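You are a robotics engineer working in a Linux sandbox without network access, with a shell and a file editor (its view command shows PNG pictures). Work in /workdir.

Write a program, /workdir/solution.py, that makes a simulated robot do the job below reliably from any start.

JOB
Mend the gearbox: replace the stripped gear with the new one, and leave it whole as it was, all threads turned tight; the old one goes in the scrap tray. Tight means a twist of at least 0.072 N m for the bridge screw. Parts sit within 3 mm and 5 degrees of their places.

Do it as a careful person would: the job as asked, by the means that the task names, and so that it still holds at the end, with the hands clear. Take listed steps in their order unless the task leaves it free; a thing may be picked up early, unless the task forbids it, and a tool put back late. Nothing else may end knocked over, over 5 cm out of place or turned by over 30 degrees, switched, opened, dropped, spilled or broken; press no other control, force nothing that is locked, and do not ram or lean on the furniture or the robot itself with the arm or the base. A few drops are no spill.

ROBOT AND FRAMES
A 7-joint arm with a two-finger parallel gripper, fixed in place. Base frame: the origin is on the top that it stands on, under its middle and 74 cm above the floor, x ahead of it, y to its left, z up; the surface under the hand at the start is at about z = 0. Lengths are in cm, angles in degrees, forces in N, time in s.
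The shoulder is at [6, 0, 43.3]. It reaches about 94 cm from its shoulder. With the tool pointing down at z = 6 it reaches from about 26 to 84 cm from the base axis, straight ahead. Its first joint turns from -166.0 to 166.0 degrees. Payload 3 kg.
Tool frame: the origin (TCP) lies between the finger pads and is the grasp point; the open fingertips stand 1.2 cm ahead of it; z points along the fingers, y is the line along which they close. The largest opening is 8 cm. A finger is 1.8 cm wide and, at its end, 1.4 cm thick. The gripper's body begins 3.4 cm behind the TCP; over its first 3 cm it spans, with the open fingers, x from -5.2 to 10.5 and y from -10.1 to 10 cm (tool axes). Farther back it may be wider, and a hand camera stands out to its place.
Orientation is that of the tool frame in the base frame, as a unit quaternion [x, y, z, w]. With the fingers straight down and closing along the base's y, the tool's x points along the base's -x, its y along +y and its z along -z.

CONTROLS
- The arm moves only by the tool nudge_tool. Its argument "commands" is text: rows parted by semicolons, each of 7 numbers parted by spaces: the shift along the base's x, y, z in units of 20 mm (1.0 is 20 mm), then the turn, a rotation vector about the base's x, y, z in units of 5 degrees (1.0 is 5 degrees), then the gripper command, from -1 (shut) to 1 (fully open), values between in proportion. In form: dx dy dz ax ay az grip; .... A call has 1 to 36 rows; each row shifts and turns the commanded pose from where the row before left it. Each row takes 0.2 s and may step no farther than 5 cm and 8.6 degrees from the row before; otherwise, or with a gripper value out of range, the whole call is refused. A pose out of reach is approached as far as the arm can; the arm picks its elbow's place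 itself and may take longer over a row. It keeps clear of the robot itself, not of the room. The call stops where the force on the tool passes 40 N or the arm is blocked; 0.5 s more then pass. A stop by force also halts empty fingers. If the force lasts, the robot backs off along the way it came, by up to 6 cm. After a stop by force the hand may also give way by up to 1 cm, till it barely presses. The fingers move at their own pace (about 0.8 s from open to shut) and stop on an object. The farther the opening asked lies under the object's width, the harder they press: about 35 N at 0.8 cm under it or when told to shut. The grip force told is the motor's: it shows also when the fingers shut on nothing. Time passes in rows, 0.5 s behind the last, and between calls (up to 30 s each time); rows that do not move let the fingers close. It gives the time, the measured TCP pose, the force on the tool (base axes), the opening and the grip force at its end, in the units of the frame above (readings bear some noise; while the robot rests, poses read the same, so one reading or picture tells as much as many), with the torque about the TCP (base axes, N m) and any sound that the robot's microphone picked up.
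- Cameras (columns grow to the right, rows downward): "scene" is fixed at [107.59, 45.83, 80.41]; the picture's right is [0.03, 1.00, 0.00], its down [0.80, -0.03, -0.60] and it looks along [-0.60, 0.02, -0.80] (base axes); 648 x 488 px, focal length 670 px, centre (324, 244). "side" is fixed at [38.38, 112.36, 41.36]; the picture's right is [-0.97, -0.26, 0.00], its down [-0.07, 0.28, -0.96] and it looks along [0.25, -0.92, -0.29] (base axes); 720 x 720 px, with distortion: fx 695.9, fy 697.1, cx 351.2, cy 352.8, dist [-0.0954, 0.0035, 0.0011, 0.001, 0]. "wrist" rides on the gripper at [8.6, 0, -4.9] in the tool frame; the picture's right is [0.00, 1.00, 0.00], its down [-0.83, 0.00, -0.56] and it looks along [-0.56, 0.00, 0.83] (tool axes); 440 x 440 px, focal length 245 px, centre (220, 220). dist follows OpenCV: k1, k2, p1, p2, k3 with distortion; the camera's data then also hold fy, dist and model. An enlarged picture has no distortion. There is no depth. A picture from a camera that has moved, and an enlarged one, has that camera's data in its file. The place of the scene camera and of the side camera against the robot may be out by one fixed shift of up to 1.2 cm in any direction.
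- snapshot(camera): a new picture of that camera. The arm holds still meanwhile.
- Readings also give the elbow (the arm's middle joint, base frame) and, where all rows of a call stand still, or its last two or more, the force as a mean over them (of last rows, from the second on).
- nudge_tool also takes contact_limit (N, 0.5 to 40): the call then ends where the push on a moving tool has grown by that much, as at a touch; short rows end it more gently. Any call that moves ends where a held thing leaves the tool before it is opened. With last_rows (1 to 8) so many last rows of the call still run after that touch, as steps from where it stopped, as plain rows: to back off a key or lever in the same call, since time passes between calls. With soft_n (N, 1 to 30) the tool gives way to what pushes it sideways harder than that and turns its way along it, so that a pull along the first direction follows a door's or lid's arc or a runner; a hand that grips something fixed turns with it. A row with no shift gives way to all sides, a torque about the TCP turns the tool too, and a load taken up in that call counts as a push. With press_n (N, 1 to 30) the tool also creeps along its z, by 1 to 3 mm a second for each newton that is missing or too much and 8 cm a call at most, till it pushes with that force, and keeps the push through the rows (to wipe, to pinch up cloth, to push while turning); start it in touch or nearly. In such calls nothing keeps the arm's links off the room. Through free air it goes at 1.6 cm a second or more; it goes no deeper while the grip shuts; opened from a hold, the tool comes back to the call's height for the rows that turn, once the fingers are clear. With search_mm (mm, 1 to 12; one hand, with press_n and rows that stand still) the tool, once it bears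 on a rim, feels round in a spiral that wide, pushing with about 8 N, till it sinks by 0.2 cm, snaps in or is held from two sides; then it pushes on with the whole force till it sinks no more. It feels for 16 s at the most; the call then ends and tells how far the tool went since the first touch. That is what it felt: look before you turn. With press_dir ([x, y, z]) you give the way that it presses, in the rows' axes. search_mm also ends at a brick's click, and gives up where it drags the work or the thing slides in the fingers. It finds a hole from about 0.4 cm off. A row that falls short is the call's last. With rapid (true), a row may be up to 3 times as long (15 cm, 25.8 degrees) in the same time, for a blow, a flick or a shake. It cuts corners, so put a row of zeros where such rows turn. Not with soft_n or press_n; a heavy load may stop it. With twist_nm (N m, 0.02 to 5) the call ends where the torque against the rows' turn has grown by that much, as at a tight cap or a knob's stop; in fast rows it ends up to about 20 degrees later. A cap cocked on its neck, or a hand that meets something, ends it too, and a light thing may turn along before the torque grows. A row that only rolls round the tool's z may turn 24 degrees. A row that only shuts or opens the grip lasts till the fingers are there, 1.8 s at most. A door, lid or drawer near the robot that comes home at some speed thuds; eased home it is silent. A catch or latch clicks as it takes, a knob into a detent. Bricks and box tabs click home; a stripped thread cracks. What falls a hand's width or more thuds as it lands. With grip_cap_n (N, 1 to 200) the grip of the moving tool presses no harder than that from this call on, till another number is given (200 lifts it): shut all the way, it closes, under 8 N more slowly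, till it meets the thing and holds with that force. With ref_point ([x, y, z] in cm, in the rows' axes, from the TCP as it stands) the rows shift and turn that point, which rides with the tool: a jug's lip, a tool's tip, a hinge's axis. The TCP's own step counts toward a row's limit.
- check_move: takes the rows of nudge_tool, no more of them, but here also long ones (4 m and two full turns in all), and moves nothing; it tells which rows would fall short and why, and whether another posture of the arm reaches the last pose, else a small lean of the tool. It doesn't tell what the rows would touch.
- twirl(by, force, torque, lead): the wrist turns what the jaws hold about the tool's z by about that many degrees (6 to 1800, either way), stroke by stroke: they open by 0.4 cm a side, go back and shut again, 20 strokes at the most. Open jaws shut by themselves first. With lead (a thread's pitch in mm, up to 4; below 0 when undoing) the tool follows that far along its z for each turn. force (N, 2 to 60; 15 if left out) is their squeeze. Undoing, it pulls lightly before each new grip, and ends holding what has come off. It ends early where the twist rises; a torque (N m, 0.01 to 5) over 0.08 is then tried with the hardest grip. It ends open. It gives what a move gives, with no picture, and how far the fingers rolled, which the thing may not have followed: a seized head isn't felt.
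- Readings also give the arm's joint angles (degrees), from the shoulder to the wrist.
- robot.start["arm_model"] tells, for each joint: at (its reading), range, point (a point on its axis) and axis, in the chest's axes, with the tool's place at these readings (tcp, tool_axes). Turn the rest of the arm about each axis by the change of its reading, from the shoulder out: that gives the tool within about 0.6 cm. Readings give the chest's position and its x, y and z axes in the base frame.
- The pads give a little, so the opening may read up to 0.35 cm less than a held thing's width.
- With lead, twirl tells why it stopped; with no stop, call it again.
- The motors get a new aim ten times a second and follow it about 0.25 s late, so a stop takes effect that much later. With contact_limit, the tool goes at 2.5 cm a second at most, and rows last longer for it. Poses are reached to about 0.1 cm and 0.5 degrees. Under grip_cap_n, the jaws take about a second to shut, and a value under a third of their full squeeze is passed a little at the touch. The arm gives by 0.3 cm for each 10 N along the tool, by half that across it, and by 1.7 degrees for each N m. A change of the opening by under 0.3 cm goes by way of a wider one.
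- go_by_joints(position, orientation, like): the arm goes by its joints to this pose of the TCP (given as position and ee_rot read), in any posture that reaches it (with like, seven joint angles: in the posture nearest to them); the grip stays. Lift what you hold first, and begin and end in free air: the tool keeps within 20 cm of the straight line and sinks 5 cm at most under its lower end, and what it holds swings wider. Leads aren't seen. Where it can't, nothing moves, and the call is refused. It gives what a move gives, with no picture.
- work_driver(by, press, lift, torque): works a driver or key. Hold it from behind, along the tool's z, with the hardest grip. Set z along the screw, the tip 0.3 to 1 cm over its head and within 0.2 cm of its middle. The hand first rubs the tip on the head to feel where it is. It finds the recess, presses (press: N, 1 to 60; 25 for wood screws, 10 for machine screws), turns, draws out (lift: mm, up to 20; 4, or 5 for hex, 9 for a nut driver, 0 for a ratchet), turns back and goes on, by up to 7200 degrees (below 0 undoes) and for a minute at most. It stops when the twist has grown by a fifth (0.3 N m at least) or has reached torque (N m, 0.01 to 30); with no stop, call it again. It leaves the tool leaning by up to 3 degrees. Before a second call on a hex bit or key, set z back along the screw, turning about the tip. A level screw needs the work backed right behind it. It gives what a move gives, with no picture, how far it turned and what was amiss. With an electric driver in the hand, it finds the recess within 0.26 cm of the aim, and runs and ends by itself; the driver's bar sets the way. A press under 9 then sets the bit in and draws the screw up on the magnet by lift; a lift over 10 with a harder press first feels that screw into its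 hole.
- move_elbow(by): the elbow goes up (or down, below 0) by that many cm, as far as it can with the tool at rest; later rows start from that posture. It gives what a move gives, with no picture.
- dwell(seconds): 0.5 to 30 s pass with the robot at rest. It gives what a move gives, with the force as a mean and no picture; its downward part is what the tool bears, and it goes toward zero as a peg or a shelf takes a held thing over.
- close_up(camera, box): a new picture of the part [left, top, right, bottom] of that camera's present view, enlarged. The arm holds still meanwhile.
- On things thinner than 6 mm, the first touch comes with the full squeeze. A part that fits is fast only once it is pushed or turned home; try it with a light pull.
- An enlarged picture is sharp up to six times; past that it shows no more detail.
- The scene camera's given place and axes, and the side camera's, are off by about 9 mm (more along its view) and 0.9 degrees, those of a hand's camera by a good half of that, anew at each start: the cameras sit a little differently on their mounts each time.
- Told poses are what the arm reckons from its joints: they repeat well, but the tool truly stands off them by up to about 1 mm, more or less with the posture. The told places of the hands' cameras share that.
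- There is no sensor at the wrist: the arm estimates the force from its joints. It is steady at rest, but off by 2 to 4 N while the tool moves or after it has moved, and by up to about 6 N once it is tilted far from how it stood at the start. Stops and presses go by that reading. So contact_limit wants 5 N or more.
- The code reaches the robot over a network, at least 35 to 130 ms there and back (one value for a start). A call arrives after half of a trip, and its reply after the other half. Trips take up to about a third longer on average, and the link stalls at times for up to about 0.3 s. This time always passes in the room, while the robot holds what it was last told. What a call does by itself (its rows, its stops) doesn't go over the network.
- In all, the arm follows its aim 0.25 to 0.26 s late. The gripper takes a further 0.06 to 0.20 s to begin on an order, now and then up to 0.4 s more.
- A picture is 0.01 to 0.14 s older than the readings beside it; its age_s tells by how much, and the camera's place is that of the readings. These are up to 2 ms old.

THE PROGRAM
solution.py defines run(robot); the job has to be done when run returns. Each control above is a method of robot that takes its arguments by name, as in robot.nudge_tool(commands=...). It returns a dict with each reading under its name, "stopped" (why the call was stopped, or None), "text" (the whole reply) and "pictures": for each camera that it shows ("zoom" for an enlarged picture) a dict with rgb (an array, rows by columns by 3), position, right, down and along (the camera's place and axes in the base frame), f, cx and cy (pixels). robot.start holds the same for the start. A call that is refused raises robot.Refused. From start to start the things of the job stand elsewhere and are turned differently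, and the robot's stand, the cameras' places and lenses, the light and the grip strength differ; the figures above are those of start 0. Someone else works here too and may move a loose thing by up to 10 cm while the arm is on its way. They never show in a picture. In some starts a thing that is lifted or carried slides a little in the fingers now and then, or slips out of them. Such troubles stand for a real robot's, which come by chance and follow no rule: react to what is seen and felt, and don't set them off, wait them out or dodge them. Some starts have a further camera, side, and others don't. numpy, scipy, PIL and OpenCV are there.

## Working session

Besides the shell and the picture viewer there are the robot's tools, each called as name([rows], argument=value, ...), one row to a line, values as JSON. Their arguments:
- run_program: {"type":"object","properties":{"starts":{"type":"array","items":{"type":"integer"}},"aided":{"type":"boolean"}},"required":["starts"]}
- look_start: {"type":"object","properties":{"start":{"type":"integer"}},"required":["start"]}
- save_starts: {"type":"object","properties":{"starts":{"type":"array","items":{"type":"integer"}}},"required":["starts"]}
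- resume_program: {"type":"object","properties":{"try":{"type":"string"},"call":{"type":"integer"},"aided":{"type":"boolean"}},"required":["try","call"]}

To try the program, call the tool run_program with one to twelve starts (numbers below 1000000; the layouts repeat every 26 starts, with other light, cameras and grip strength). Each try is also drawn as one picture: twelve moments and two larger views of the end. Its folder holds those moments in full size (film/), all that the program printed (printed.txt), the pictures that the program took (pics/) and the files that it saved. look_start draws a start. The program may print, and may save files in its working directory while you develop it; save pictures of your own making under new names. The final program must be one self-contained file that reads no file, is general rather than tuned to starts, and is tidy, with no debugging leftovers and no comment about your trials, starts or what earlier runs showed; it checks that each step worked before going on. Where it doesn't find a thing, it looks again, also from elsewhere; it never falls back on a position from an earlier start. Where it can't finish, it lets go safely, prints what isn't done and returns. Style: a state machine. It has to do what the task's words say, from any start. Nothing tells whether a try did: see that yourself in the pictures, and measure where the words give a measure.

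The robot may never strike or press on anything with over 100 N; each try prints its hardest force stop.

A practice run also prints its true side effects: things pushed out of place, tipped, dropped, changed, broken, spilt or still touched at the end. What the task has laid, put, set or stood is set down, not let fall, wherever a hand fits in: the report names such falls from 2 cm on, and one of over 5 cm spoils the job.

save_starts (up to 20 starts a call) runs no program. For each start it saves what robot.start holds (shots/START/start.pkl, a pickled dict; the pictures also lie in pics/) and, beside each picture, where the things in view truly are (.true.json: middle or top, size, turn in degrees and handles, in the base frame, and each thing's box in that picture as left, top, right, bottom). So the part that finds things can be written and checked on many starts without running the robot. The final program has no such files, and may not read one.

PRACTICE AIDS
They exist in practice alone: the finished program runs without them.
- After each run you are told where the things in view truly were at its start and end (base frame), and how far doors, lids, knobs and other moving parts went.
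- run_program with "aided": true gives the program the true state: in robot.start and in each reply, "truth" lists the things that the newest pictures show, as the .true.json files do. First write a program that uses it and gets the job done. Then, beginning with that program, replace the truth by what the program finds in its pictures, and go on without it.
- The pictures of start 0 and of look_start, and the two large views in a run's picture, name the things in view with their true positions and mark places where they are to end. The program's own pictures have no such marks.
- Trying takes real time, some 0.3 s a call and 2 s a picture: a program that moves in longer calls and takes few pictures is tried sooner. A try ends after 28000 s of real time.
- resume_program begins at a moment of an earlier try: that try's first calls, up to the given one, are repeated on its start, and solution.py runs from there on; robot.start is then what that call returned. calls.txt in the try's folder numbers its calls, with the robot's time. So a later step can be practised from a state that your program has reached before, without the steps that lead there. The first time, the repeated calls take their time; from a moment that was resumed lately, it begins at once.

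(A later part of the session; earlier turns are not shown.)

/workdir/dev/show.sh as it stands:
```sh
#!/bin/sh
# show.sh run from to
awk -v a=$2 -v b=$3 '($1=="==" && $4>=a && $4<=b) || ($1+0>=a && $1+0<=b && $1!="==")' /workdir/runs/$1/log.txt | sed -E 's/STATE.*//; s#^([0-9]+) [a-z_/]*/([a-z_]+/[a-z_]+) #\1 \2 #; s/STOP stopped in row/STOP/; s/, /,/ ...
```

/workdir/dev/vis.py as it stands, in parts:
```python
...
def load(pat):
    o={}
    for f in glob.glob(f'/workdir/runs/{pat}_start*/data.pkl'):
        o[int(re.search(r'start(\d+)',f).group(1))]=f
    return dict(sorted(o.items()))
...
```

run_program(starts=[104,110,112,113,116,118,119,121,123,124,125,127], aided=true)

```text
start 104: the program ran to its end; ended at 793 s after 313 calls; force stops 0; side effects: none; picture: runs/042_start104/film.png
truly, at the start (base frame, cm): steel pinion middle [60.0, 44.7, 5.8], turned 135.0 degrees; new gear middle [73.4, 45.5, 1.6], turned 70.0 degrees; brass gear middle [54.6, 50.1, 6.3], turned 135.0 degrees; bridge plate middle [57.3, 47.4, 7.7], turned 135.0 degrees; bridge screw middle [62.9, 41.8, 7.6], turned 135.0 degrees; bridge screw middle [51.7, 53.0, 7.6], turned 135.0 degrees; stripped gear middle [57.1, 47.2, 5.8], turned 135.0 degrees; scrap top [63.3, 29.6, 0.4], turned 76.0 degrees
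truly, at the end (base frame, cm): steel pinion middle [60.0, 44.7, 5.8], turned 135.0 degrees; new gear middle [57.3, 47.4, 5.8], turned -46.0 degrees; brass gear middle [54.6, 50.1, 6.3], turned -128.0 degrees; bridge plate middle [57.3, 47.4, 7.7], turned 135.0 degrees; bridge screw middle [62.9, 41.8, 7.6], turned 94.0 degrees; bridge screw middle [51.7, 53.0, 7.6], turned 88.0 degrees; stripped gear middle [63.4, 29.3, 2.0], turned 131.0 degrees; scrap top [63.3, 29.6, 0.4], turned 76.0 degrees; leaflet middle [36.4, 15.6, 13.3], turned 150.0 degrees; scrap tray middle [63.3, 29.6, 1.4], turned 76.0 degrees; cross screwdriver middle [43.1, 57.0, 1.5], turned -112.0 degrees
The gearbox is mended.
t 792.6 calls 313

start 110: the program ran to its end; ended at 735 s after 288 calls; force stops 0; side effects: none; picture: runs/042_start110/film.png
truly, at the start (base frame, cm): steel pinion middle [52.9, 37.6, 5.8], turned 135.0 degrees; new gear middle [70.8, 39.0, 1.6], turned 15.0 degrees; brass gear middle [47.5, 43.0, 6.3], turned 135.0 degrees; bridge plate middle [50.2, 40.3, 7.7], turned 135.0 degrees; bridge screw middle [55.8, 34.7, 7.6], turned 135.0 degrees; bridge screw middle [44.6, 45.9, 7.6], turned 135.0 degrees; stripped gear middle [50.0, 40.1, 5.8], turned 135.0 degrees; scrap top [65.1, 25.2, 0.4], turned 130.0 degrees; label roll middle [56.6, -21.2, 13.5], turned 135.0 degrees; scrap tray middle [65.1, 25.2, 1.4], turned 130.0 degrees; label printer power switch middle [38.8, -32.9, 16.9], turned to 0.0 degrees (shut 0.0, open 90.0); leaflet middle [24.9, 23.2, 13.3], turned 124.0 degrees; label printer print key middle [41.2, -36.4, 16.7], slid to -0.0 (shut 0.0, open 0.2)
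truly, at the end (base frame, cm): steel pinion middle [52.9, 37.6, 5.8], turned 135.0 degrees; new gear middle [50.2, 40.3, 5.8], turned -44.0 degrees; brass gear middle [47.5, 43.0, 6.3], turned 135.0 degrees; bridge plate middle [50.2, 40.4, 7.7], turned 135.0 degrees; bridge screw middle [55.8, 34.7, 7.6], turned -179.0 degrees; bridge screw middle [44.6, 45.9, 7.6], turned 105.0 degrees; stripped gear middle [65.1, 25.0, 2.0], turned 133.0 degrees; scrap top [65.1, 25.2, 0.4], turned 130.0 degrees; leaflet middle [24.9, 23.2, 13.3], turned 124.0 degrees; cross screwdriver middle [36.6, 52.7, 1.5], turned -125.0 degrees; scrap tray middle [65.1, 25.2, 1.4], turned 130.0 degrees
truly, parts that move: label printer power switch turns from 0 (shut) to 90 (open) degrees: 0 at the start, 0 to 0 on the way, 0 at the end; label printer print key slides from 0 (shut) to 2 (open) mm: -0 at the start, -0 to -0 on the way, -0 at the end
The gearbox is mended.
t 734.8 calls 288

start 112: the program ran to its end; ended at 750 s after 295 calls; force stops 0; side effects: none; picture: runs/042_start112/film.png
truly, at the start (base frame, cm): steel pinion middle [63.5, 41.2, 5.8], turned 135.0 degrees; new gear middle [78.0, 41.8, 1.6], turned 127.0 degrees; brass gear middle [58.1, 46.5, 6.3], turned 135.0 degrees; bridge plate middle [60.8, 43.8, 7.7], turned 135.0 degrees; bridge screw middle [66.4, 38.3, 7.6], turned 135.0 degrees; bridge screw middle [55.2, 49.4, 7.6], turned 135.0 degrees; stripped gear middle [60.7, 43.7, 5.8], turned 135.0 degrees; scrap top [75.3, 25.8, 0.4], turned -89.0 degrees; leaflet middle [40.7, 20.6, 13.3], turned 126.0 degrees; label roll middle [67.2, -17.7, 13.5], turned 135.0 degrees; scrap tray middle [75.3, 25.8, 1.4], turned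 -89.0 degrees
truly, at the end (base frame, cm): steel pinion middle [63.5, 41.2, 5.8], turned 131.0 degrees; new gear middle [60.8, 43.8, 5.8], turned 41.0 degrees; brass gear middle [58.1, 46.5, 6.3], turned 137.0 degrees; bridge plate middle [60.8, 43.9, 7.7], turned 135.0 degrees; bridge screw middle [66.4, 38.3, 7.6], turned 75.0 degrees; bridge screw middle [55.2, 49.4, 7.6], turned -179.0 degrees; stripped gear middle [75.4, 25.3, 2.0], turned 135.0 degrees; scrap top [75.3, 25.8, 0.4], turned -89.0 degrees; leaflet middle [40.7, 20.6, 13.3], turned 126.0 degrees; scrap tray middle [75.3, 25.8, 1.4], turned -89.0 degrees
The gearbox is mended.
t 749.4 calls 295

start 113: the program ran to its end; ended at 754 s after 295 calls; force stops 0; side effects: none; picture: runs/042_start113/film.png
truly, at the start (base frame, cm): steel pinion middle [67.0, 37.6, 5.8], turned 135.0 degrees; new gear middle [69.7, 45.6, 1.6], turned -125.0 degrees; brass gear middle [61.7, 43.0, 6.3], turned 135.0 degrees; bridge plate middle [64.3, 40.3, 7.7], turned 135.0 degrees; bridge screw middle [69.9, 34.7, 7.6], turned 135.0 degrees; bridge screw middle [58.8, 45.9, 7.6], turned 135.0 degrees; stripped gear middle [64.2, 40.1, 5.8], turned 135.0 degrees; scrap top [73.1, 14.6, 0.4], turned 121.0 degrees; label printer power switch middle [53.0, -32.9, 16.9], turned to 0.0 degrees (shut 0.0, open 90.0); label roll middle [70.7, -21.2, 13.5], turned 135.0 degrees; leaflet middle [46.9, 13.5, 13.3], turned 134.0 degrees; label printer lid middle [46.0, -48.0, 23.8], turned to -0.0 degrees (shut 0.0, open 100.0)
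truly, at the end (base frame, cm): steel pinion middle [67.1, 37.6, 5.8], turned 133.0 degrees; new gear middle [64.4, 40.3, 5.8], turned 135.0 degrees; brass gear middle [61.7, 43.0, 6.3], turned -44.0 degrees; bridge plate middle [64.4, 40.4, 7.7], turned 135.0 degrees; bridge screw middle [69.9, 34.7, 7.6], turned 101.0 degrees; bridge screw middle [58.8, 45.9, 7.6], turned 166.0 degrees; stripped gear middle [73.3, 14.0, 2.0], turned 172.0 degrees; scrap top [73.1, 14.6, 0.4], turned 121.0 degrees; leaflet middle [46.9, 13.5, 13.3], turned 134.0 degrees; cross screwdriver middle [45.4, 47.6, 1.5], turned -120.0 degrees; scrap tray middle [73.1, 14.6, 1.4], turned 121.0 degrees
truly, parts that move: label printer power switch turns from 0 (shut) to 90 (open) degrees: 0 at the start, 0 to 0 on the way, 0 at the end; label printer lid turns from 0 (shut) to 100 (open) degrees: -0 at the start, -0 to -0 on the way, -0 at the end
The gearbox is mended.
t 753.8 calls 295

start 116: the program ran to its end; ended at 411 s after 151 calls; force stops 1, the hardest at 40 N; side effects: none; picture: runs/042_start116/film.png
truly, at the start (base frame, cm): steel pinion middle [56.4, 48.2, 5.8], turned 135.0 degrees; new gear middle [56.6, 59.1, 1.6], turned -32.0 degrees; brass gear middle [51.1, 53.6, 6.3], turned 135.0 degrees; bridge plate middle [53.7, 50.9, 7.7], turned 135.0 degrees; bridge screw middle [59.3, 45.3, 7.6], turned 135.0 degrees; bridge screw middle [48.2, 56.5, 7.6], turned 135.0 degrees; stripped gear middle [53.6, 50.8, 5.8], turned 135.0 degrees; scrap top [70.4, 38.2, 0.4], turned 70.0 degrees; leaflet middle [31.4, 25.5, 13.3], turned 138.0 degrees; scrap tray middle [70.4, 38.2, 1.4], turned 70.0 degrees
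truly, at the end (base frame, cm): steel pinion middle [56.4, 48.2, 5.8], turned -117.0 degrees; new gear middle [56.6, 59.1, 1.6], turned -32.0 degrees; brass gear middle [51.1, 53.6, 6.3], turned 155.0 degrees; bridge plate middle [48.8, 48.9, 5.9], turned 96.0 degrees; bridge screw middle [36.5, 38.7, 0.4], turned 130.0 degrees; bridge screw middle [48.2, 56.5, 8.1], turned 120.0 degrees; stripped gear middle [53.5, 50.9, 5.8], turned 87.0 degrees; scrap top [70.4, 38.2, 0.4], turned 70.0 degrees; cross screwdriver middle [46.6, 68.4, 1.5], turned -132.0 degrees; scrap tray middle [70.4, 38.2, 1.4], turned 70.0 degrees; leaflet middle [31.4, 25.5, 13.3], turned 138.0 degrees
loosen_screws: the fingers have missed a screw
remove_bridge: the bridge has slipped out
remove_brass_gear: the fingers have missed the brass gear
remove_brass_gear: the fingers have missed the brass gear
remove_brass_gear: the fingers have missed the brass gear
remove_brass_gear: the fingers have missed the brass gear
remove_brass_gear: the fingers have missed the brass gear
Not done: scrapping the stripped gear, fitting the new gear, fitting the bridge, tightening the screws
t 410.9 calls 151

start 118: the program ran to its end; ended at 773 s after 301 calls; force stops 0; side effects: none; picture: runs/042_start118/film.png
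truly, at the start (base frame, cm): steel pinion middle [56.4, 41.2, 5.8], turned 135.0 degrees; new gear middle [40.4, 40.8, 1.6], turned -136.0 degrees; brass gear middle [51.1, 46.5, 6.3], turned 135.0 degrees; bridge plate middle [53.7, 43.8, 7.7], turned 135.0 degrees; bridge screw middle [59.3, 38.3, 7.6], turned 135.0 degrees; bridge screw middle [48.2, 49.4, 7.6], turned 135.0 degrees; stripped gear middle [53.6, 43.7, 5.8], turned 135.0 degrees; scrap top [62.3, 23.9, 0.4], turned 128.0 degrees; leaflet middle [29.1, 20.0, 13.3], turned 142.0 degrees
truly, at the end (base frame, cm): steel pinion middle [56.4, 41.1, 5.8], turned 141.0 degrees; new gear middle [53.7, 43.8, 5.8], turned -47.0 degrees; brass gear middle [51.1, 46.5, 6.3], turned -128.0 degrees; bridge plate middle [53.8, 43.9, 7.7], turned 135.0 degrees; bridge screw middle [59.3, 38.3, 7.6], turned 96.0 degrees; bridge screw middle [48.2, 49.4, 7.6], turned 99.0 degrees; stripped gear middle [62.4, 23.6, 2.0], turned 133.0 degrees; scrap top [62.3, 24.0, 0.4], turned 128.0 degrees; leaflet middle [29.1, 20.0, 13.3], turned 142.0 degrees; scrap tray middle [62.3, 24.0, 1.4], turned 128.0 degrees
The gearbox is mended.
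t 772.7 calls 301

start 119: the program ran to its end; ended at 752 s after 289 calls; force stops 0; side effects: none; picture: runs/042_start119/film.png
truly, at the start (base frame, cm): steel pinion middle [10.8, 64.0, 5.8], turned 180.0 degrees; new gear middle [17.0, 71.6, 1.6], turned 37.0 degrees; brass gear middle [3.2, 64.0, 6.3], turned 180.0 degrees; bridge plate middle [7.0, 64.0, 7.7], turned 180.0 degrees; bridge screw middle [14.9, 64.0, 7.6], turned 180.0 degrees; bridge screw middle [-0.9, 64.0, 7.6], turned 180.0 degrees; stripped gear middle [7.0, 63.8, 5.8], turned 180.0 degrees; scrap top [30.8, 72.0, 0.4], turned 112.0 degrees; label roll middle [55.0, 25.0, 13.5], turned 180.0 degrees; label printer power switch middle [50.7, 4.2, 16.9], turned to 0.0 degrees (shut 0.0, open 90.0); label printer print key middle [54.9, 3.4, 16.7], slid to -0.0 (shut 0.0, open 0.2); failed tray middle [81.0, 28.0, 12.3], turned 180.0 degrees; leaflet middle [9.5, 40.5, 13.3], turned -173.0 degrees
truly, at the end (base frame, cm): steel pinion middle [10.8, 64.0, 5.8], turned 180.0 degrees; new gear middle [7.0, 64.0, 5.8], turned -27.0 degrees; brass gear middle [3.2, 64.0, 6.3], turned -85.0 degrees; bridge plate middle [7.0, 64.0, 7.7], turned 180.0 degrees; bridge screw middle [14.9, 64.0, 7.6], turned -137.0 degrees; bridge screw middle [-0.9, 64.0, 7.6], turned 151.0 degrees; stripped gear middle [30.7, 70.7, 2.0], turned -154.0 degrees; scrap top [30.8, 72.0, 0.4], turned 112.0 degrees; leaflet middle [9.5, 40.5, 13.3], turned -173.0 degrees
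truly, parts that move: label printer power switch turns from 0 (shut) to 90 (open) degrees: 0 at the start, 0 to 0 on the way, 0 at the end; label printer print key slides from 0 (shut) to 2 (open) mm: -0 at the start, -0 to -0 on the way, -0 at the end
The gearbox is mended.
t 751.4 calls 289

start 121: the program ran to its end; ended at 790 s after 305 calls; force stops 2, the hardest at 40 N; side effects: none; picture: runs/042_start121/film.png
truly, at the start (base frame, cm): steel pinion middle [56.4, 41.2, 5.8], turned 135.0 degrees; new gear middle [74.4, 38.6, 1.6], turned 174.0 degrees; brass gear middle [51.1, 46.5, 6.3], turned 135.0 degrees; bridge plate middle [53.7, 43.8, 7.7], turned 135.0 degrees; bridge screw middle [59.3, 38.3, 7.6], turned 135.0 degrees; bridge screw middle [48.2, 49.4, 7.6], turned 135.0 degrees; stripped gear middle [53.6, 43.7, 5.8], turned 135.0 degrees; scrap top [72.2, 23.2, 0.4], turned 140.0 degrees; leaflet middle [38.2, 22.8, 13.3], turned 134.0 degrees; label roll middle [60.1, -17.7, 13.5], turned 135.0 degrees; scrap tray middle [72.2, 23.2, 1.4], turned 140.0 degrees
truly, at the end (base frame, cm): steel pinion middle [56.4, 41.2, 5.8], turned 135.0 degrees; new gear middle [53.7, 43.9, 5.8], turned 108.0 degrees; brass gear middle [51.0, 46.5, 6.3], turned 135.0 degrees; bridge plate middle [53.7, 43.9, 7.7], turned 135.0 degrees; bridge screw middle [59.3, 38.3, 7.6], turned 111.0 degrees; bridge screw middle [48.2, 49.4, 7.6], turned -163.0 degrees; stripped gear middle [72.5, 23.2, 2.0], turned -21.0 degrees; scrap top [72.2, 23.2, 0.4], turned 140.0 degrees; leaflet middle [38.2, 22.8, 13.3], turned 134.0 degrees
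loosen_screws: the fingers have missed a screw
loosen_screws: the fingers have missed a screw
The gearbox is mended.
t 789.3 calls 305

start 123: the program ran to its end; ended at 746 s after 286 calls; force stops 0; side effects: none; picture: runs/042_start123/film.png
truly, at the start (base frame, cm): steel pinion middle [52.9, 30.5, 5.8], turned 135.0 degrees; new gear middle [73.6, 28.1, 1.6], turned -46.0 degrees; brass gear middle [47.5, 35.9, 6.3], turned 135.0 degrees; bridge plate middle [50.2, 33.2, 7.7], turned 135.0 degrees; bridge screw middle [55.8, 27.6, 7.6], turned 135.0 degrees; bridge screw middle [44.6, 38.8, 7.6], turned 135.0 degrees; stripped gear middle [50.0, 33.1, 5.8], turned 135.0 degrees; scrap top [63.8, 16.0, 0.4], turned 134.0 degrees; leaflet middle [36.0, 9.0, 13.3], turned 149.0 degrees; cross screwdriver middle [37.9, 52.3, 1.5], turned -132.0 degrees; scrap tray middle [63.8, 16.0, 1.4], turned 134.0 degrees
truly, at the end (base frame, cm): steel pinion middle [52.9, 30.5, 5.8], turned 135.0 degrees; new gear middle [50.2, 33.2, 5.8], turned -73.0 degrees; brass gear middle [47.5, 35.9, 6.3], turned 135.0 degrees; bridge plate middle [50.2, 33.2, 7.7], turned 135.0 degrees; bridge screw middle [55.8, 27.6, 7.6], turned 174.0 degrees; bridge screw middle [44.6, 38.8, 7.6], turned 99.0 degrees; stripped gear middle [63.8, 15.8, 2.0], turned 105.0 degrees; scrap top [63.8, 16.0, 0.4], turned 134.0 degrees; leaflet middle [36.0, 9.0, 13.3], turned 149.0 degrees; scrap tray middle [63.8, 16.0, 1.4], turned 134.0 degrees; cross screwdriver middle [37.9, 52.3, 1.5], turned -132.0 degrees
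The gearbox is mended.
t 746.0 calls 286

start 124: the program ran to its end; ended at 772 s after 296 calls; force stops 1, the hardest at 40 N; side effects: none; picture: runs/042_start124/film.png
truly, at the start (base frame, cm): steel pinion middle [56.4, 27.0, 5.8], turned 135.0 degrees; new gear middle [62.1, 31.9, 1.6], turned -142.0 degrees; brass gear middle [51.1, 32.4, 6.3], turned 135.0 degrees; bridge plate middle [53.7, 29.7, 7.7], turned 135.0 degrees; bridge screw middle [59.3, 24.1, 7.6], turned 135.0 degrees; bridge screw middle [48.2, 35.3, 7.6], turned 135.0 degrees; stripped gear middle [53.6, 29.5, 5.8], turned 135.0 degrees; scrap top [66.8, 12.1, 0.4], turned 120.0 degrees; leaflet middle [39.0, 7.3, 13.3], turned 142.0 degrees; scrap tray middle [66.8, 12.1, 1.4], turned 120.0 degrees; cross screwdriver middle [42.3, 46.1, 1.5], turned -132.0 degrees
truly, at the end (base frame, cm): steel pinion middle [56.4, 27.0, 5.8], turned 134.0 degrees; new gear middle [53.8, 29.7, 5.8], turned 164.0 degrees; brass gear middle [51.1, 32.4, 6.3], turned 52.0 degrees; bridge plate middle [53.8, 29.8, 7.7], turned 135.0 degrees; bridge screw middle [59.3, 24.1, 7.6], turned 91.0 degrees; bridge screw middle [48.2, 35.3, 7.6], turned 164.0 degrees; stripped gear middle [66.9, 11.9, 2.0], turned 106.0 degrees; scrap top [66.8, 12.1, 0.4], turned 120.0 degrees; leaflet middle [39.0, 7.3, 13.3], turned 142.0 degrees; cross screwdriver middle [42.3, 46.1, 1.5], turned -132.0 degrees; scrap tray middle [66.8, 12.1, 1.4], turned 120.0 degrees
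The gearbox is mended.
t 771.2 calls 296

start 125: the program ran to its end; ended at 759 s after 295 calls; force stops 0; side effects: none; picture: runs/042_start125/film.png
truly, at the start (base frame, cm): steel pinion middle [60.0, 30.5, 5.8], turned 135.0 degrees; new gear middle [78.1, 14.1, 1.6], turned 3.0 degrees; brass gear middle [54.6, 35.9, 6.3], turned 135.0 degrees; bridge plate middle [57.3, 33.2, 7.7], turned 135.0 degrees; bridge screw middle [62.9, 27.6, 7.6], turned 135.0 degrees; bridge screw middle [51.7, 38.8, 7.6], turned 135.0 degrees; stripped gear middle [57.1, 33.1, 5.8], turned 135.0 degrees; scrap top [77.9, 31.5, 0.4], turned 49.0 degrees; leaflet middle [39.1, 10.4, 13.3], turned 126.0 degrees
truly, at the end (base frame, cm): steel pinion middle [60.0, 30.5, 5.8], turned 135.0 degrees; new gear middle [57.3, 33.2, 5.8], turned 135.0 degrees; brass gear middle [54.6, 35.9, 6.3], turned 135.0 degrees; bridge plate middle [57.3, 33.3, 7.7], turned 135.0 degrees; bridge screw middle [62.9, 27.6, 7.6], turned 97.0 degrees; bridge screw middle [51.7, 38.8, 7.6], turned 92.0 degrees; stripped gear middle [77.0, 30.7, 2.0], turned -161.0 degrees; scrap top [77.9, 31.5, 0.4], turned 49.0 degrees; leaflet middle [39.1, 10.4, 13.3], turned 126.0 degrees; cross screwdriver middle [44.7, 51.3, 1.5], turned -119.0 degrees
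The gearbox is mended.
t 758.6 calls 295

start 127: the program ran to its end; ended at 737 s after 286 calls; force stops 0; side effects: none; picture: runs/042_start127/film.png
truly, at the start (base frame, cm): steel pinion middle [60.0, 30.5, 5.8], turned 135.0 degrees; new gear middle [75.8, 31.4, 1.6], turned -172.0 degrees; brass gear middle [54.6, 35.9, 6.3], turned 135.0 degrees; bridge plate middle [57.3, 33.2, 7.7], turned 135.0 degrees; bridge screw middle [62.9, 27.6, 7.6], turned 135.0 degrees; bridge screw middle [51.7, 38.8, 7.6], turned 135.0 degrees; stripped gear middle [57.1, 33.1, 5.8], turned 135.0 degrees; scrap top [74.6, 11.3, 0.4], turned 135.0 degrees; cross screwdriver middle [43.7, 49.5, 1.5], turned -138.0 degrees; leaflet middle [41.4, 9.4, 13.3], turned 153.0 degrees
truly, at the end (base frame, cm): steel pinion middle [60.0, 30.5, 5.8], turned 139.0 degrees; new gear middle [57.3, 33.2, 5.8], turned 135.0 degrees; brass gear middle [54.6, 35.9, 6.3], turned 134.0 degrees; bridge plate middle [57.3, 33.3, 7.7], turned 135.0 degrees; bridge screw middle [62.9, 27.6, 7.6], turned 169.0 degrees; bridge screw middle [51.7, 38.8, 7.6], turned -175.0 degrees; stripped gear middle [75.1, 11.2, 2.0], turned -26.0 degrees; scrap top [74.6, 11.3, 0.4], turned 135.0 degrees; leaflet middle [41.4, 9.4, 13.3], turned 153.0 degrees; cross screwdriver middle [43.7, 49.5, 1.5], turned -138.0 degrees
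The gearbox is mended.
t 737.1 calls 286
```

```bash
cd /workdir && python3 dev/summ.py 042
```

```text
042_start104 elbow 39 137:new MOVED[-12.7,-10.1,1.6] t0; 164:lower STOP; 165:insert STOP; 190:lower STOP; 216:lower STOP
042_start110 elbow 44 86:lower STOP; 128:new MOVED[-15.5,-13.7,1.6] t0; 146:bring/travel brass slid[0.2,0.0,-0.2] t0 z10.3; 170:lower STOP; 195:lower STOP
042_start112 elbow 35 171:lower STOP; 197:lower STOP
042_start113 elbow 42 145:lower STOP; 146:insert STOP; 160:screw0 t29 z0.8; 161:fetch/pick bridge slid[0.2,-0.0,0.0] t0 z0.8; 172:lower STOP; 198:lower STOP
042_start116 elbow 51 27:pinch STOP40; 101:travel STOP-left; 101:bring/travel bridge slid[2.9,2.0,3.7] t17 z5.9; 101:screw1 t52 z0.8; 102:screw1 t77 z0.4; 111:lower STOP; 120:lower STOP; 130:lower STOP; 139:lower STOP; 148:lower STOP
042_start118 elbow 51 121:scrap MOVED[-20.1,8.1,1.4] t0; 132:new MOVED[7.2,11.5,1.6] t0; 136:lower STOP; 137:insert STOP; 153:lower STOP; 154:insert STOP; 179:lower STOP; 204:lower STOP
042_start119 elbow 45 124:new MOVED[-10.1,-7.6,1.6] t0; 168:lower STOP; 193:lower STOP
042_start121 elbow 42 19:pinch STOP40; 26:pinch STOP40; 31:lower STOP; 161:lower STOP; 185:lower STOP; 210:lower STOP
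042_start123 elbow 47 171:lower STOP; 196:lower STOP
042_start124 elbow 49 86:lower STOP; 161:fit_bridge/release bridge slid[-0.0,0.0,0.2] t0 z7.7; 169:lower STOP; 194:lower STOP; 251:tighten STOP40
042_start125 elbow 44 112:bring/travel stripped slid[-0.0,0.0,-0.0] t6 z12.1; 117:set_down/release stripped slid[-0.0,0.0,0.1] t0 z2.0; 174:lower STOP; 200:lower STOP
042_start127 elbow 44 124:new MOVED[-14.4,-11.8,1.6] t0; 156:fetch/pick bridge slid[-0.1,0.0,-0.2] t0 z0.9; 167:lower STOP; 192:lower STOP
```

```bash
cd /workdir && dev/show.sh 042_start116 16 34 230; echo; dev/show.sh 042_start116 93 104 330; echo; dev/show.sh 042_start121 16 36 200
```

```text
16 travel/settle t28 p[-7.92,-0.06,10.83] h-45 e56 j3,54 o0.0 F[0,1,0]
17 travel/settle t28 p[-7.9,-0.02,10.98] h-46 e56 j3,53 o0.0 F[0,1,0]
18 touch/lower t30 p[-7.9,-0.02,9.58] h-45 e55 j3,55 o0.0 F[-3,0,8]
19 feel_head/touch t31 p[-7.91,0.02,10.59] h-45 e55 j3,54 o0.0 F[-1,1,-1]
20 feel_screws/pinch t36 p[-7.85,0.03,9.25] h-145 e53 j18,58 o0.74 F[-1,1,-1]
21 feel_screws/pinch t40 p[-7.93,0.15,9.3] h125 e52 j28,63 o0.74 F[-2,-1,2]
22 feel_screws/let_go_of_screw t42 p[-7.93,0.06,10.26] h125 e52 j28,62 o1.85 F[0,1,-1] |screw0 [-7.8,0.2,7.6] y136 t0
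23 touch/travel t48 p[7.9,-0.09,10.95] h-45 e55 j3,54 o0.0 F[1,0,0]
24 touch/lower t50 p[7.91,-0.05,9.6] h-45 e54 j3,56 o0.0 F[-3,-1,6]
25 feel_head/touch t51 p[7.84,-0.05,10.63] h-45 e55 j3,54 o0.0 F[1,2,-2]
26 feel_screws/pinch t56 p[7.98,-0.04,9.27] h-132 e53 j15,59 o0.78 F[-1,3,-1]
27 feel_screws/pinch t59 p[7.9,0.23,9.26] h138 e51 j26,64 o0.78 F[-3,0,2] STOP 12: the force on the tool passed its limit at 40 N (the
28 free_hand t61 p[7.94,0.22,12.9] h138 e54 j27,59 o1.55 F[0,2,-2]
== loosen_screws call 28 t 61.3 
29 touch/travel t67 p[-7.85,-0.06,10.84] h-45 e56 j4,54 o0.0 F[-1,2,2]
30 travel/settle t68 p[-7.88,-0.05,10.96] h-45 e56 j4,53 o0.0 F[-1,1,1]
31 touch/lower t70 p[-7.89,-0.04,9.6] h-45 e55 j5,55 o0.0 F[0,0,4]
32 feel_head/touch t71 p[-7.89,0.01,10.61] h-45 e55 j5,54 o0.0 F[0,2,-2]
33 feel_screws/pinch t75 p[-7.84,0.01,9.3] h-145 e53 j19,59 o0.74 F[-1,3,-1]
34 feel_screws/pinch t80 p[-7.78,0.14,9.3] h125 e51 j29,64 o0.74 F[-4,-2,1]

93 survey/overlook t295 p[7.99,0.02,34.09] h58 e65 j-14,34 o7.96 F[0,1,-1]
94 overlook/swing t298 p[-0.41,10.45,36.0] h47 e74 j-5,5 o7.96 F[0,1,0]
95 overlook/look close_up
96 travel/swing t301 p[-0.0,0.01,25.92] h-46 e64 j-1,37 o7.96 F[1,2,-1]
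97 pick/travel t303 p[0.03,0.03,10.82] h-45 e56 j-2,53 o3.96 F[1,0,-1]
98 pick/lower t305 p[0.04,-0.0,8.8] h-45 e55 j-2,55 o3.96 F[0,2,0]
99 pick/grasp t308 p[0.04,-0.0,8.81] h-45 e55 j-2,55 o2.33 F[0,2,0]
100 fetch/pick t309 p[0.03,0.04,9.83] h-45 e55 j-2,54 o2.37 F[-1,3,-4] |bridge [0.1,0.0,8.7] y135 t4 in[-0.05,-0.01,1.13] |screw0 [-7.8,-0.0,9.3] y132 t4
101 bring/travel t310 p[5.19,3.26,10.72] h-43 e58 j-2,48 o0.0 F[-3,2,0] STOP 5: the held thing left the tool; the commanded pose is  |bridge [2.3,5.1,5.9] y92 t17 in[2.81,2.04,4.79] |screw1 [2.8,15.9,0.8] y137 t52 |screw1b [7.8,-0.1,8.1] y122 t0
102 free_hand/release t313 p[4.85,3.21,10.72] h-43 e58 j-2,48 o3.59 F[-1,2,-1] |screw1 [3.4,20.8,0.4] y130 t77
103 free_hand t314 p[4.84,3.2,12.97] h-43 e59 j-2,46 o4.4 F[0,2,-2]
== remove_bridge call 103 t 314.4 
104 survey/overlook t316 p[4.86,3.17,33.97] h-43 e68 j-3,26 o7.99 F[0,2,-1]

16 touch/lower t28 p[-7.88,-0.05,9.65] h-45 e58 j4,49 o0.0 F[-1,1,8]
17 feel_head/touch t29 p[-7.95,-0.09,10.6] h-45 e59 j4,48 o0.0 F[1,0,0]
18 feel_screws/pinch t33 p[-7.99,-0.01,9.35] h-149 e57 j21,52 o0.73 F[1,-1,0]
19 feel_screws/pinch t36 p[-7.99,0.16,9.28] h121 e54 j33,58 o0.79 F[-1,-1,3] STOP 12: the force on the tool passed its limit at 40 N (the
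20 free_hand t38 p[-7.97,0.19,12.96] h121 e57 j35,54 o1.58 F[2,1,-2]
== loosen_screws call 20 t 38.1 
21 touch/travel t44 p[-7.81,0.05,10.96] h-45 e59 j5,47 o0.0 F[1,0,1]
22 travel/settle t45 p[-7.88,-0.02,10.91] h-45 e59 j5,47 o0.0 F[1,0,0]
23 touch/lower t47 p[-7.88,0.01,9.65] h-45 e58 j5,49 o0.0 F[-2,-1,10]
24 feel_head/touch t48 p[-7.89,0.03,10.56] h-45 e59 j5,47 o0.0 F[1,1,-1]
25 feel_screws/pinch t53 p[-7.98,0.01,9.29] h-149 e56 j22,53 o0.79 F[1,-1,0]
26 feel_screws/pinch t56 p[-7.89,0.15,9.25] h121 e54 j34,59 o0.79 F[0,0,3] STOP 12: the force on the tool passed its limit at 40 N (the
27 free_hand t58 p[-7.89,0.18,13.0] h121 e57 j35,54 o1.58 F[1,0,-1]
== loosen_screws call 27 t 58.0 
28 touch/travel t64 p[-7.91,0.11,10.98] h-45 e59 j6,47 o0.0 F[-1,0,1]
29 travel/settle t65 p[-7.92,0.1,10.95] h-45 e59 j6,47 o0.0 F[-1,1,0]
30 travel/settle t66 p[-7.87,-0.02,10.93] h-45 e59 j6,47 o0.0 F[-1,-1,1]
31 touch/lower t68 p[-7.9,-0.09,9.66] h-45 e58 j6,49 o0.0 F[-3,-1,9] STOP 8: the force on the tool changed by as much as was aske
32 feel_head/touch t69 p[-7.84,0.02,10.61] h-45 e59 j6,48 o0.0 F[2,2,-1]
33 feel_screws/pinch t73 p[-7.99,0.01,9.31] h-150 e56 j22,53 o0.73 F[1,-1,1]
34 feel_screws/pinch t77 p[-7.94,0.18,9.35] h121 e54 j34,59 o0.73 F[-2,-2,0] |screw0 [-7.9,0.2,7.6] y136 t0
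35 feel_screws/let_go_of_screw t80 p[-8.01,0.01,10.32] h121 e54 j35,58 o1.85 F[0,0,-1]
36 touch/travel t86 p[7.91,0.04,10.97] h-45 e59 j6,46 o0.0 F[0,0,1]
```

View /workdir/runs/042_start116/film.png

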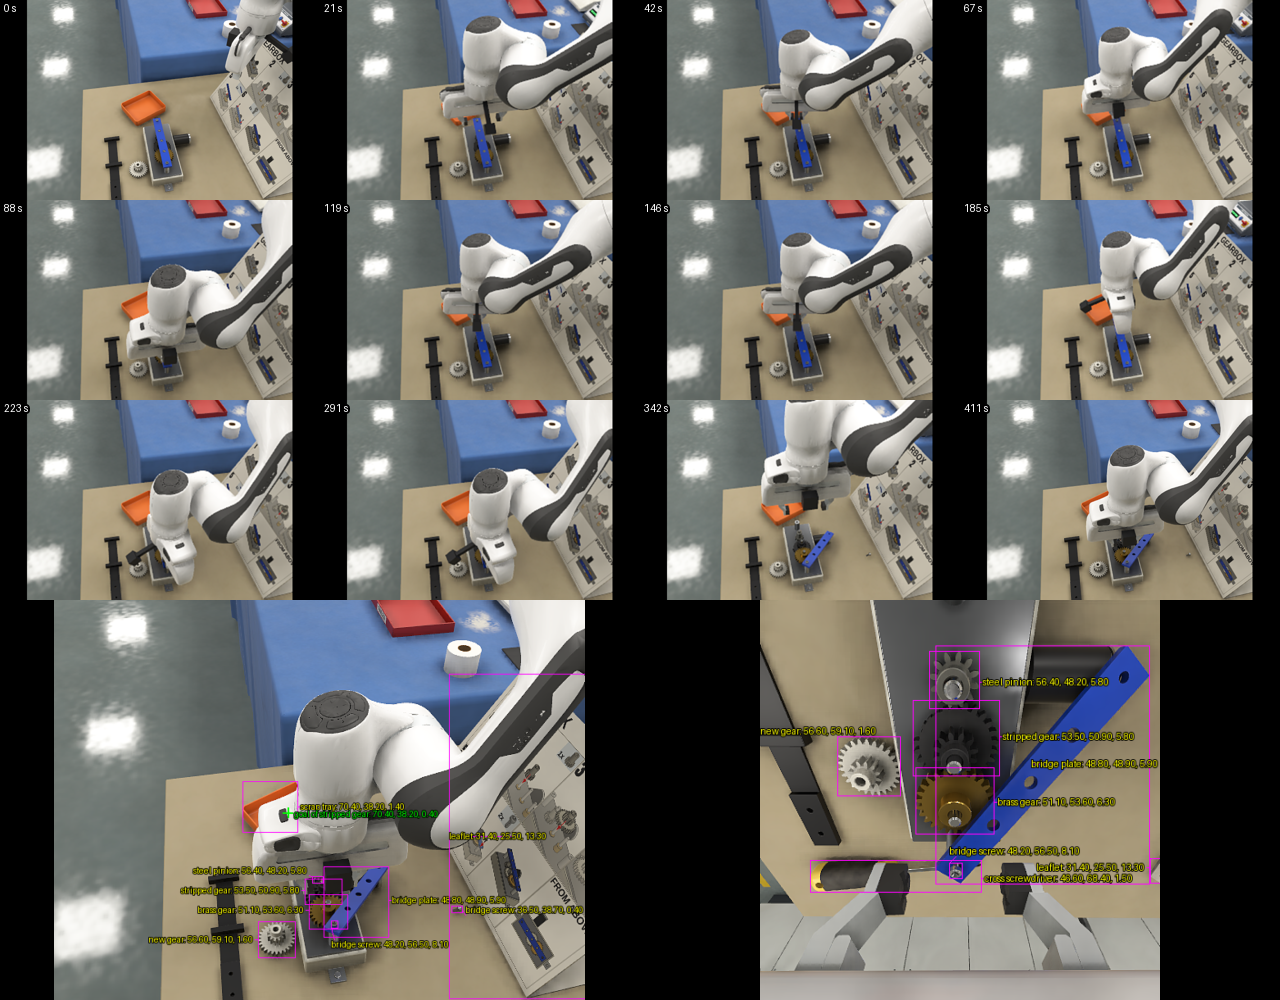

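```bash
cd /workdir && dev/show.sh 042_start116 42 93 170 | grep -v travel; grep -h "^== remove_bridge" runs/042*/log.txt runs/039*/log.txt | cut -c1-30 | tr '\n' ' '
```

```text
42 feel_screws/let_go_of_screw t103 p[8.04,-0.02,10.21] h138 e52 j27,63 o1.78 F[-3,2,-2]
46 touch/lower t113 p[-7.91,-0.13,9.59] h-45 e55 j6,55 o0.0 F[-3,-1,6]
47 feel_head/touch t114 p[-7.89,-0.01,10.55] h-45 e56 j6,54 o0.0 F[0,1,-2]
48 unscrew/pinch t119 p[-7.86,-0.13,9.32] h125 e51 j30,64 o0.74 F[0,2,0]
49 loosen_screws/unscrew t122 p[-7.9,-0.15,9.37] h46 e54 j-8,55 o0.74 F[2,0,1] |screw0 [-7.9,-0.1,7.7] y56 t0
50 unscrew/pinch t128 p[-7.91,-0.12,9.35] h125 e51 j30,64 o0.7 F[1,2,-1] |screw0 [-7.9,-0.1,7.7] y57 t0
51 loosen_screws/unscrew t131 p[-7.91,-0.12,9.41] h46 e55 j-8,55 o0.7 F[-2,-1,4] |screw0 [-7.9,-0.1,7.8] y-22 t0
52 unscrew/pinch t137 p[-7.86,-0.13,9.44] h125 e51 j30,64 o0.74 F[1,1,0]
53 loosen_screws/unscrew t141 p[-7.88,-0.14,9.48] h46 e55 j-8,55 o0.74 F[3,2,1] |screw0 [-7.9,-0.1,7.8] y-105 t0
54 unscrew/pinch t146 p[-7.88,-0.1,9.47] h125 e51 j30,64 o0.74 F[2,2,0]
55 loosen_screws/unscrew t150 p[-7.91,-0.12,9.55] h46 e55 j-9,55 o0.7 F[4,3,0] |screw0 [-7.9,-0.1,7.9] y173 t0
56 unscrew/pinch t155 p[-7.84,-0.11,9.47] h125 e51 j30,64 o0.78 F[1,2,-1]
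57 loosen_screws/unscrew t158 p[-7.88,-0.2,9.53] h46 e55 j-8,55 o0.78 F[2,-1,1] |screw0 [-7.9,-0.1,7.9] y93 t0
58 unscrew/pinch t164 p[-7.84,-0.12,9.52] h125 e51 j30,64 o0.78 F[1,2,-1]
59 loosen_screws/unscrew t167 p[-7.9,-0.18,9.59] h46 e55 j-9,55 o0.78 F[2,1,-1] |screw0 [-7.9,-0.1,8.0] y14 t0
60 unscrew/pinch t173 p[-7.86,-0.11,9.56] h125 e51 j30,64 o0.78 F[2,2,-1]
61 loosen_screws/unscrew t176 p[-7.91,-0.14,9.62] h46 e55 j-8,55 o0.78 F[2,2,0] |screw0 [-7.9,-0.1,8.1] y-65 t0
62 unscrew/pinch t182 p[-7.84,-0.1,9.58] h125 e51 j30,64 o0.78 F[1,2,-1] |screw0 [-7.9,-0.1,8.1] y-66 t0
63 loosen_screws/unscrew t185 p[-7.88,-0.12,9.63] h46 e55 j-8,55 o0.78 F[3,1,0] |screw0 [-7.9,-0.1,8.1] y-148 t0
64 unscrew/pinch t191 p[-7.83,-0.07,9.62] h125 e51 j30,64 o0.78 F[1,1,0]
65 loosen_screws/unscrew t194 p[-7.88,-0.14,9.62] h46 e55 j-8,55 o0.78 F[1,3,0] |screw0 [-7.9,-0.1,8.1] y133 t1
66 loosen_screws/unscrew t196 p[-7.86,-0.17,9.97] h45 e55 j-9,55 o0.78 F[0,3,-1] |screw0 [-7.8,-0.2,8.4] y132 t1
67 loosen_screws/unscrew t197 p[-7.88,-0.13,9.71] h45 e55 j-8,55 o0.78 F[0,2,0] |screw0 [-7.9,-0.1,8.2] y132 t1
68 unscrew/let_go_of_screw t199 p[-7.81,-0.11,10.78] h45 e56 j-8,54 o1.78 F[0,2,-1] |screw0 [-7.9,-0.1,8.1] y132 t0
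70 touch/lower t205 p[7.98,0.05,9.56] h-45 e54 j6,56 o0.0 F[-1,0,5]
71 feel_head/touch t206 p[7.93,0.13,10.57] h-45 e55 j6,54 o0.0 F[-2,1,-2]
72 unscrew/pinch t211 p[7.97,-0.01,9.32] h138 e51 j28,64 o0.78 F[1,3,0]
73 loosen_screws/unscrew t214 p[7.91,-0.08,9.4] h59 e54 j-10,56 o0.78 F[4,2,-2] |screw1 [7.8,-0.1,7.7] y55 t0
74 unscrew/pinch t220 p[7.99,0.0,9.4] h138 e51 j28,64 o0.74 F[2,4,-2]
75 loosen_screws/unscrew t224 p[7.9,-0.09,9.45] h59 e54 j-10,56 o0.74 F[4,6,-2] |screw1 [7.8,-0.1,7.8] y-25 t0
76 unscrew/pinch t230 p[7.99,0.02,9.4] h138 e51 j27,63 o0.74 F[2,4,-1] |screw1 [7.8,-0.1,7.8] y-24 t0
77 loosen_screws/unscrew t233 p[7.92,-0.1,9.47] h59 e54 j-10,56 o0.7 F[5,4,0] |screw1 [7.8,-0.1,7.8] y-102 t0
78 unscrew/pinch t239 p[7.93,0.0,9.48] h138 e51 j28,64 o0.74 F[2,4,-1]
79 loosen_screws/unscrew t242 p[7.9,-0.05,9.55] h58 e54 j-11,56 o0.7 F[4,5,-1] |screw1 [7.8,-0.1,7.9] y176 t0
80 unscrew/pinch t248 p[7.93,-0.01,9.55] h138 e51 j28,64 o0.74 F[2,3,1]
81 loosen_screws/unscrew t251 p[7.91,-0.05,9.6] h59 e54 j-11,56 o0.74 F[6,6,0] |screw1 [7.8,-0.1,7.9] y90 t0
82 unscrew/pinch t258 p[7.95,0.02,9.54] h138 e51 j28,64 o0.78 F[4,4,-1] |screw1 [7.8,-0.1,7.9] y88 t0
83 loosen_screws/unscrew t261 p[7.9,-0.06,9.57] h58 e54 j-11,56 o0.78 F[4,6,0] |screw1 [7.8,-0.1,8.0] y8 t0
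84 unscrew/pinch t267 p[7.9,-0.01,9.53] h138 e51 j27,63 o0.78 F[1,4,0]
85 loosen_screws/unscrew t270 p[7.88,-0.03,9.58] h58 e54 j-11,56 o0.78 F[4,4,-1] |screw1 [7.8,-0.1,8.1] y-74 t0
86 unscrew/pinch t276 p[7.94,-0.02,9.65] h138 e52 j27,63 o0.78 F[1,4,0] |screw1 [7.8,-0.1,8.1] y-75 t0
87 loosen_screws/unscrew t279 p[7.92,-0.03,9.69] h58 e54 j-11,56 o0.78 F[4,4,0] |screw1 [7.9,0.0,8.1] y-154 t0
88 unscrew/pinch t285 p[7.97,0.02,9.68] h138 e52 j27,63 o0.78 F[1,3,-1] |screw1 [7.9,0.0,8.1] y-152 t1
89 loosen_screws/unscrew t288 p[7.92,-0.06,9.78] h59 e54 j-12,56 o0.78 F[6,3,-1] |screw1 [7.9,0.0,8.2] y129 t1
90 loosen_screws/unscrew t290 p[7.99,-0.04,10.12] h58 e54 j-12,56 o0.78 F[0,0,0] |screw1 [8.0,0.1,8.6] y128 t1
91 loosen_screws/unscrew t291 p[8.0,-0.02,9.88] h58 e54 j-12,56 o0.78 F[1,1,1] |screw1 [8.0,0.1,8.4] y128 t1
92 unscrew/let_go_of_screw t293 p[7.99,-0.03,10.91] h58 e55 j-12,55 o1.78 F[1,1,0] |screw1 [7.8,-0.1,8.1] y129 t0
== remove_bridge call 92 t 292.8 
93 survey/overlook t295 p[7.99,0.02,34.09] h58 e65 j-14,34 o7.96 F[0,1,-1]
== remove_bridge call 76 t 257 == remove_bridge call 75 t 242 == remove_bridge call 76 t 245 == remove_bridge call 76 t 243 == remove_bridge call 92 t 292 == remove_bridge call 103 t 31 == remove_bridge call 81 t 253 == remove_bridge call 74 t 245 == remove_bridge call 87 t 282 == remove_bridge call 74 t 245 == remove_bridge call 75 t 246 == remove_bridge call 76 t 253 == remove_bridge call 71 t 231 == remove_bridge call 71 t 237 == remove_bridge call 83 t 261 == remove_bridge call 74 t 235 == remove_bridge call 75 t 244 == remove_bridge call 75 t 243 == remove_bridge call 75 t 243 == remove_bridge call 86 t 264 == remove_bridge call 76 t 247 == remove_bridge call 75 t 246 
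```

```bash
cd /workdir && python3 - <<'E'
import pickle,numpy as np,cv2
a=pickle.load(open('runs/039_start22/pics.pkl','rb')); b=pickle.load(open('runs/039_start13/pics.pkl','rb'))
print([(k,v['who'].split('/')[-3:],v['pic']['rgb'].shape) for k,v in a.items() if k>75])
kb=[k for k,v in b.items() if 'fit_bridge' in v['who'] and 'inspect' in v['who']][0]
ims=[a[154]['pic']['rgb'],b[kb]['pic']['rgb'],a[89]['pic']['rgb'],a[[k for k in a if k>160 and 'inspect' in a[k]['who']][0]]['pic']['rgb']]
ims=[cv2.resize(np.asarray(i),(760,760)) for i in ims]
cv2.imwrite('dev/o.png',np.vstack([np.hstack(ims[:2]),np.hstack(ims[2:])])[...,::-1])
E
```

```text
[(78, ['survey', 'overlook', 'look'], (440, 440, 3)), (89, ['survey', 'overlook', 'look'], (440, 440, 3)), (90, ['survey', 'overlook', 'look'], (440, 440, 3)), (101, ['survey', 'overlook', 'look'], (440, 440, 3)), (102, ['take_off', 'spot', 'look'], (440, 440, 3)), (103, ['survey', 'overlook', 'look'], (440, 440, 3)), (112, ['scrap_old_gear', 'lay_in_tray', 'look'], (440, 440, 3)), (119, ['survey', 'overlook', 'look'], (440, 440, 3)), (120, ['survey', 'overlook', 'look'], (440, 440, 3)), (121, ['fetch', 'spot', 'look'], (440, 440, 3)), (125, ['locate', 'inspect', 'look'], (440, 440, 3)), (136, ['survey', 'overlook', 'look'], (440, 440, 3)), (137, ['fetch', 'spot', 'look'], (440, 440, 3)), (140, ['locate', 'inspect', 'look'], (440, 440, 3)), (151, ['survey', 'overlook', 'look'], (440, 440, 3)), (154, ['locate', 'inspect', 'look'], (440, 440, 3)), (165, ['survey', 'overlook', 'look'], (440, 440, 3)), (168, ['survey', 'overlook', 'look'], (440, 440, 3)), (171, ['locate', 'inspect', 'look'], (440, 440, 3)), (175, ['survey', 'overlook', 'look'], (440, 440, 3)), (178, ['survey', 'overlook', 'look'], (440, 440, 3)), (182, ['locate', 'inspect',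 'look'], (440, 440, 3)), (186, ['survey', 'overlook', 'look'], (440, 440, 3)), (189, ['survey', 'overlook', 'look'], (440, 440, 3)), (193, ['locate', 'inspect', 'look'], (440, 440, 3)), (197, ['survey', 'overlook', 'look'], (440, 440, 3)), (200, ['survey', 'overlook', 'look'], (440, 440, 3)), (203, ['locate', 'inspect', 'look'], (440, 440, 3))]
```

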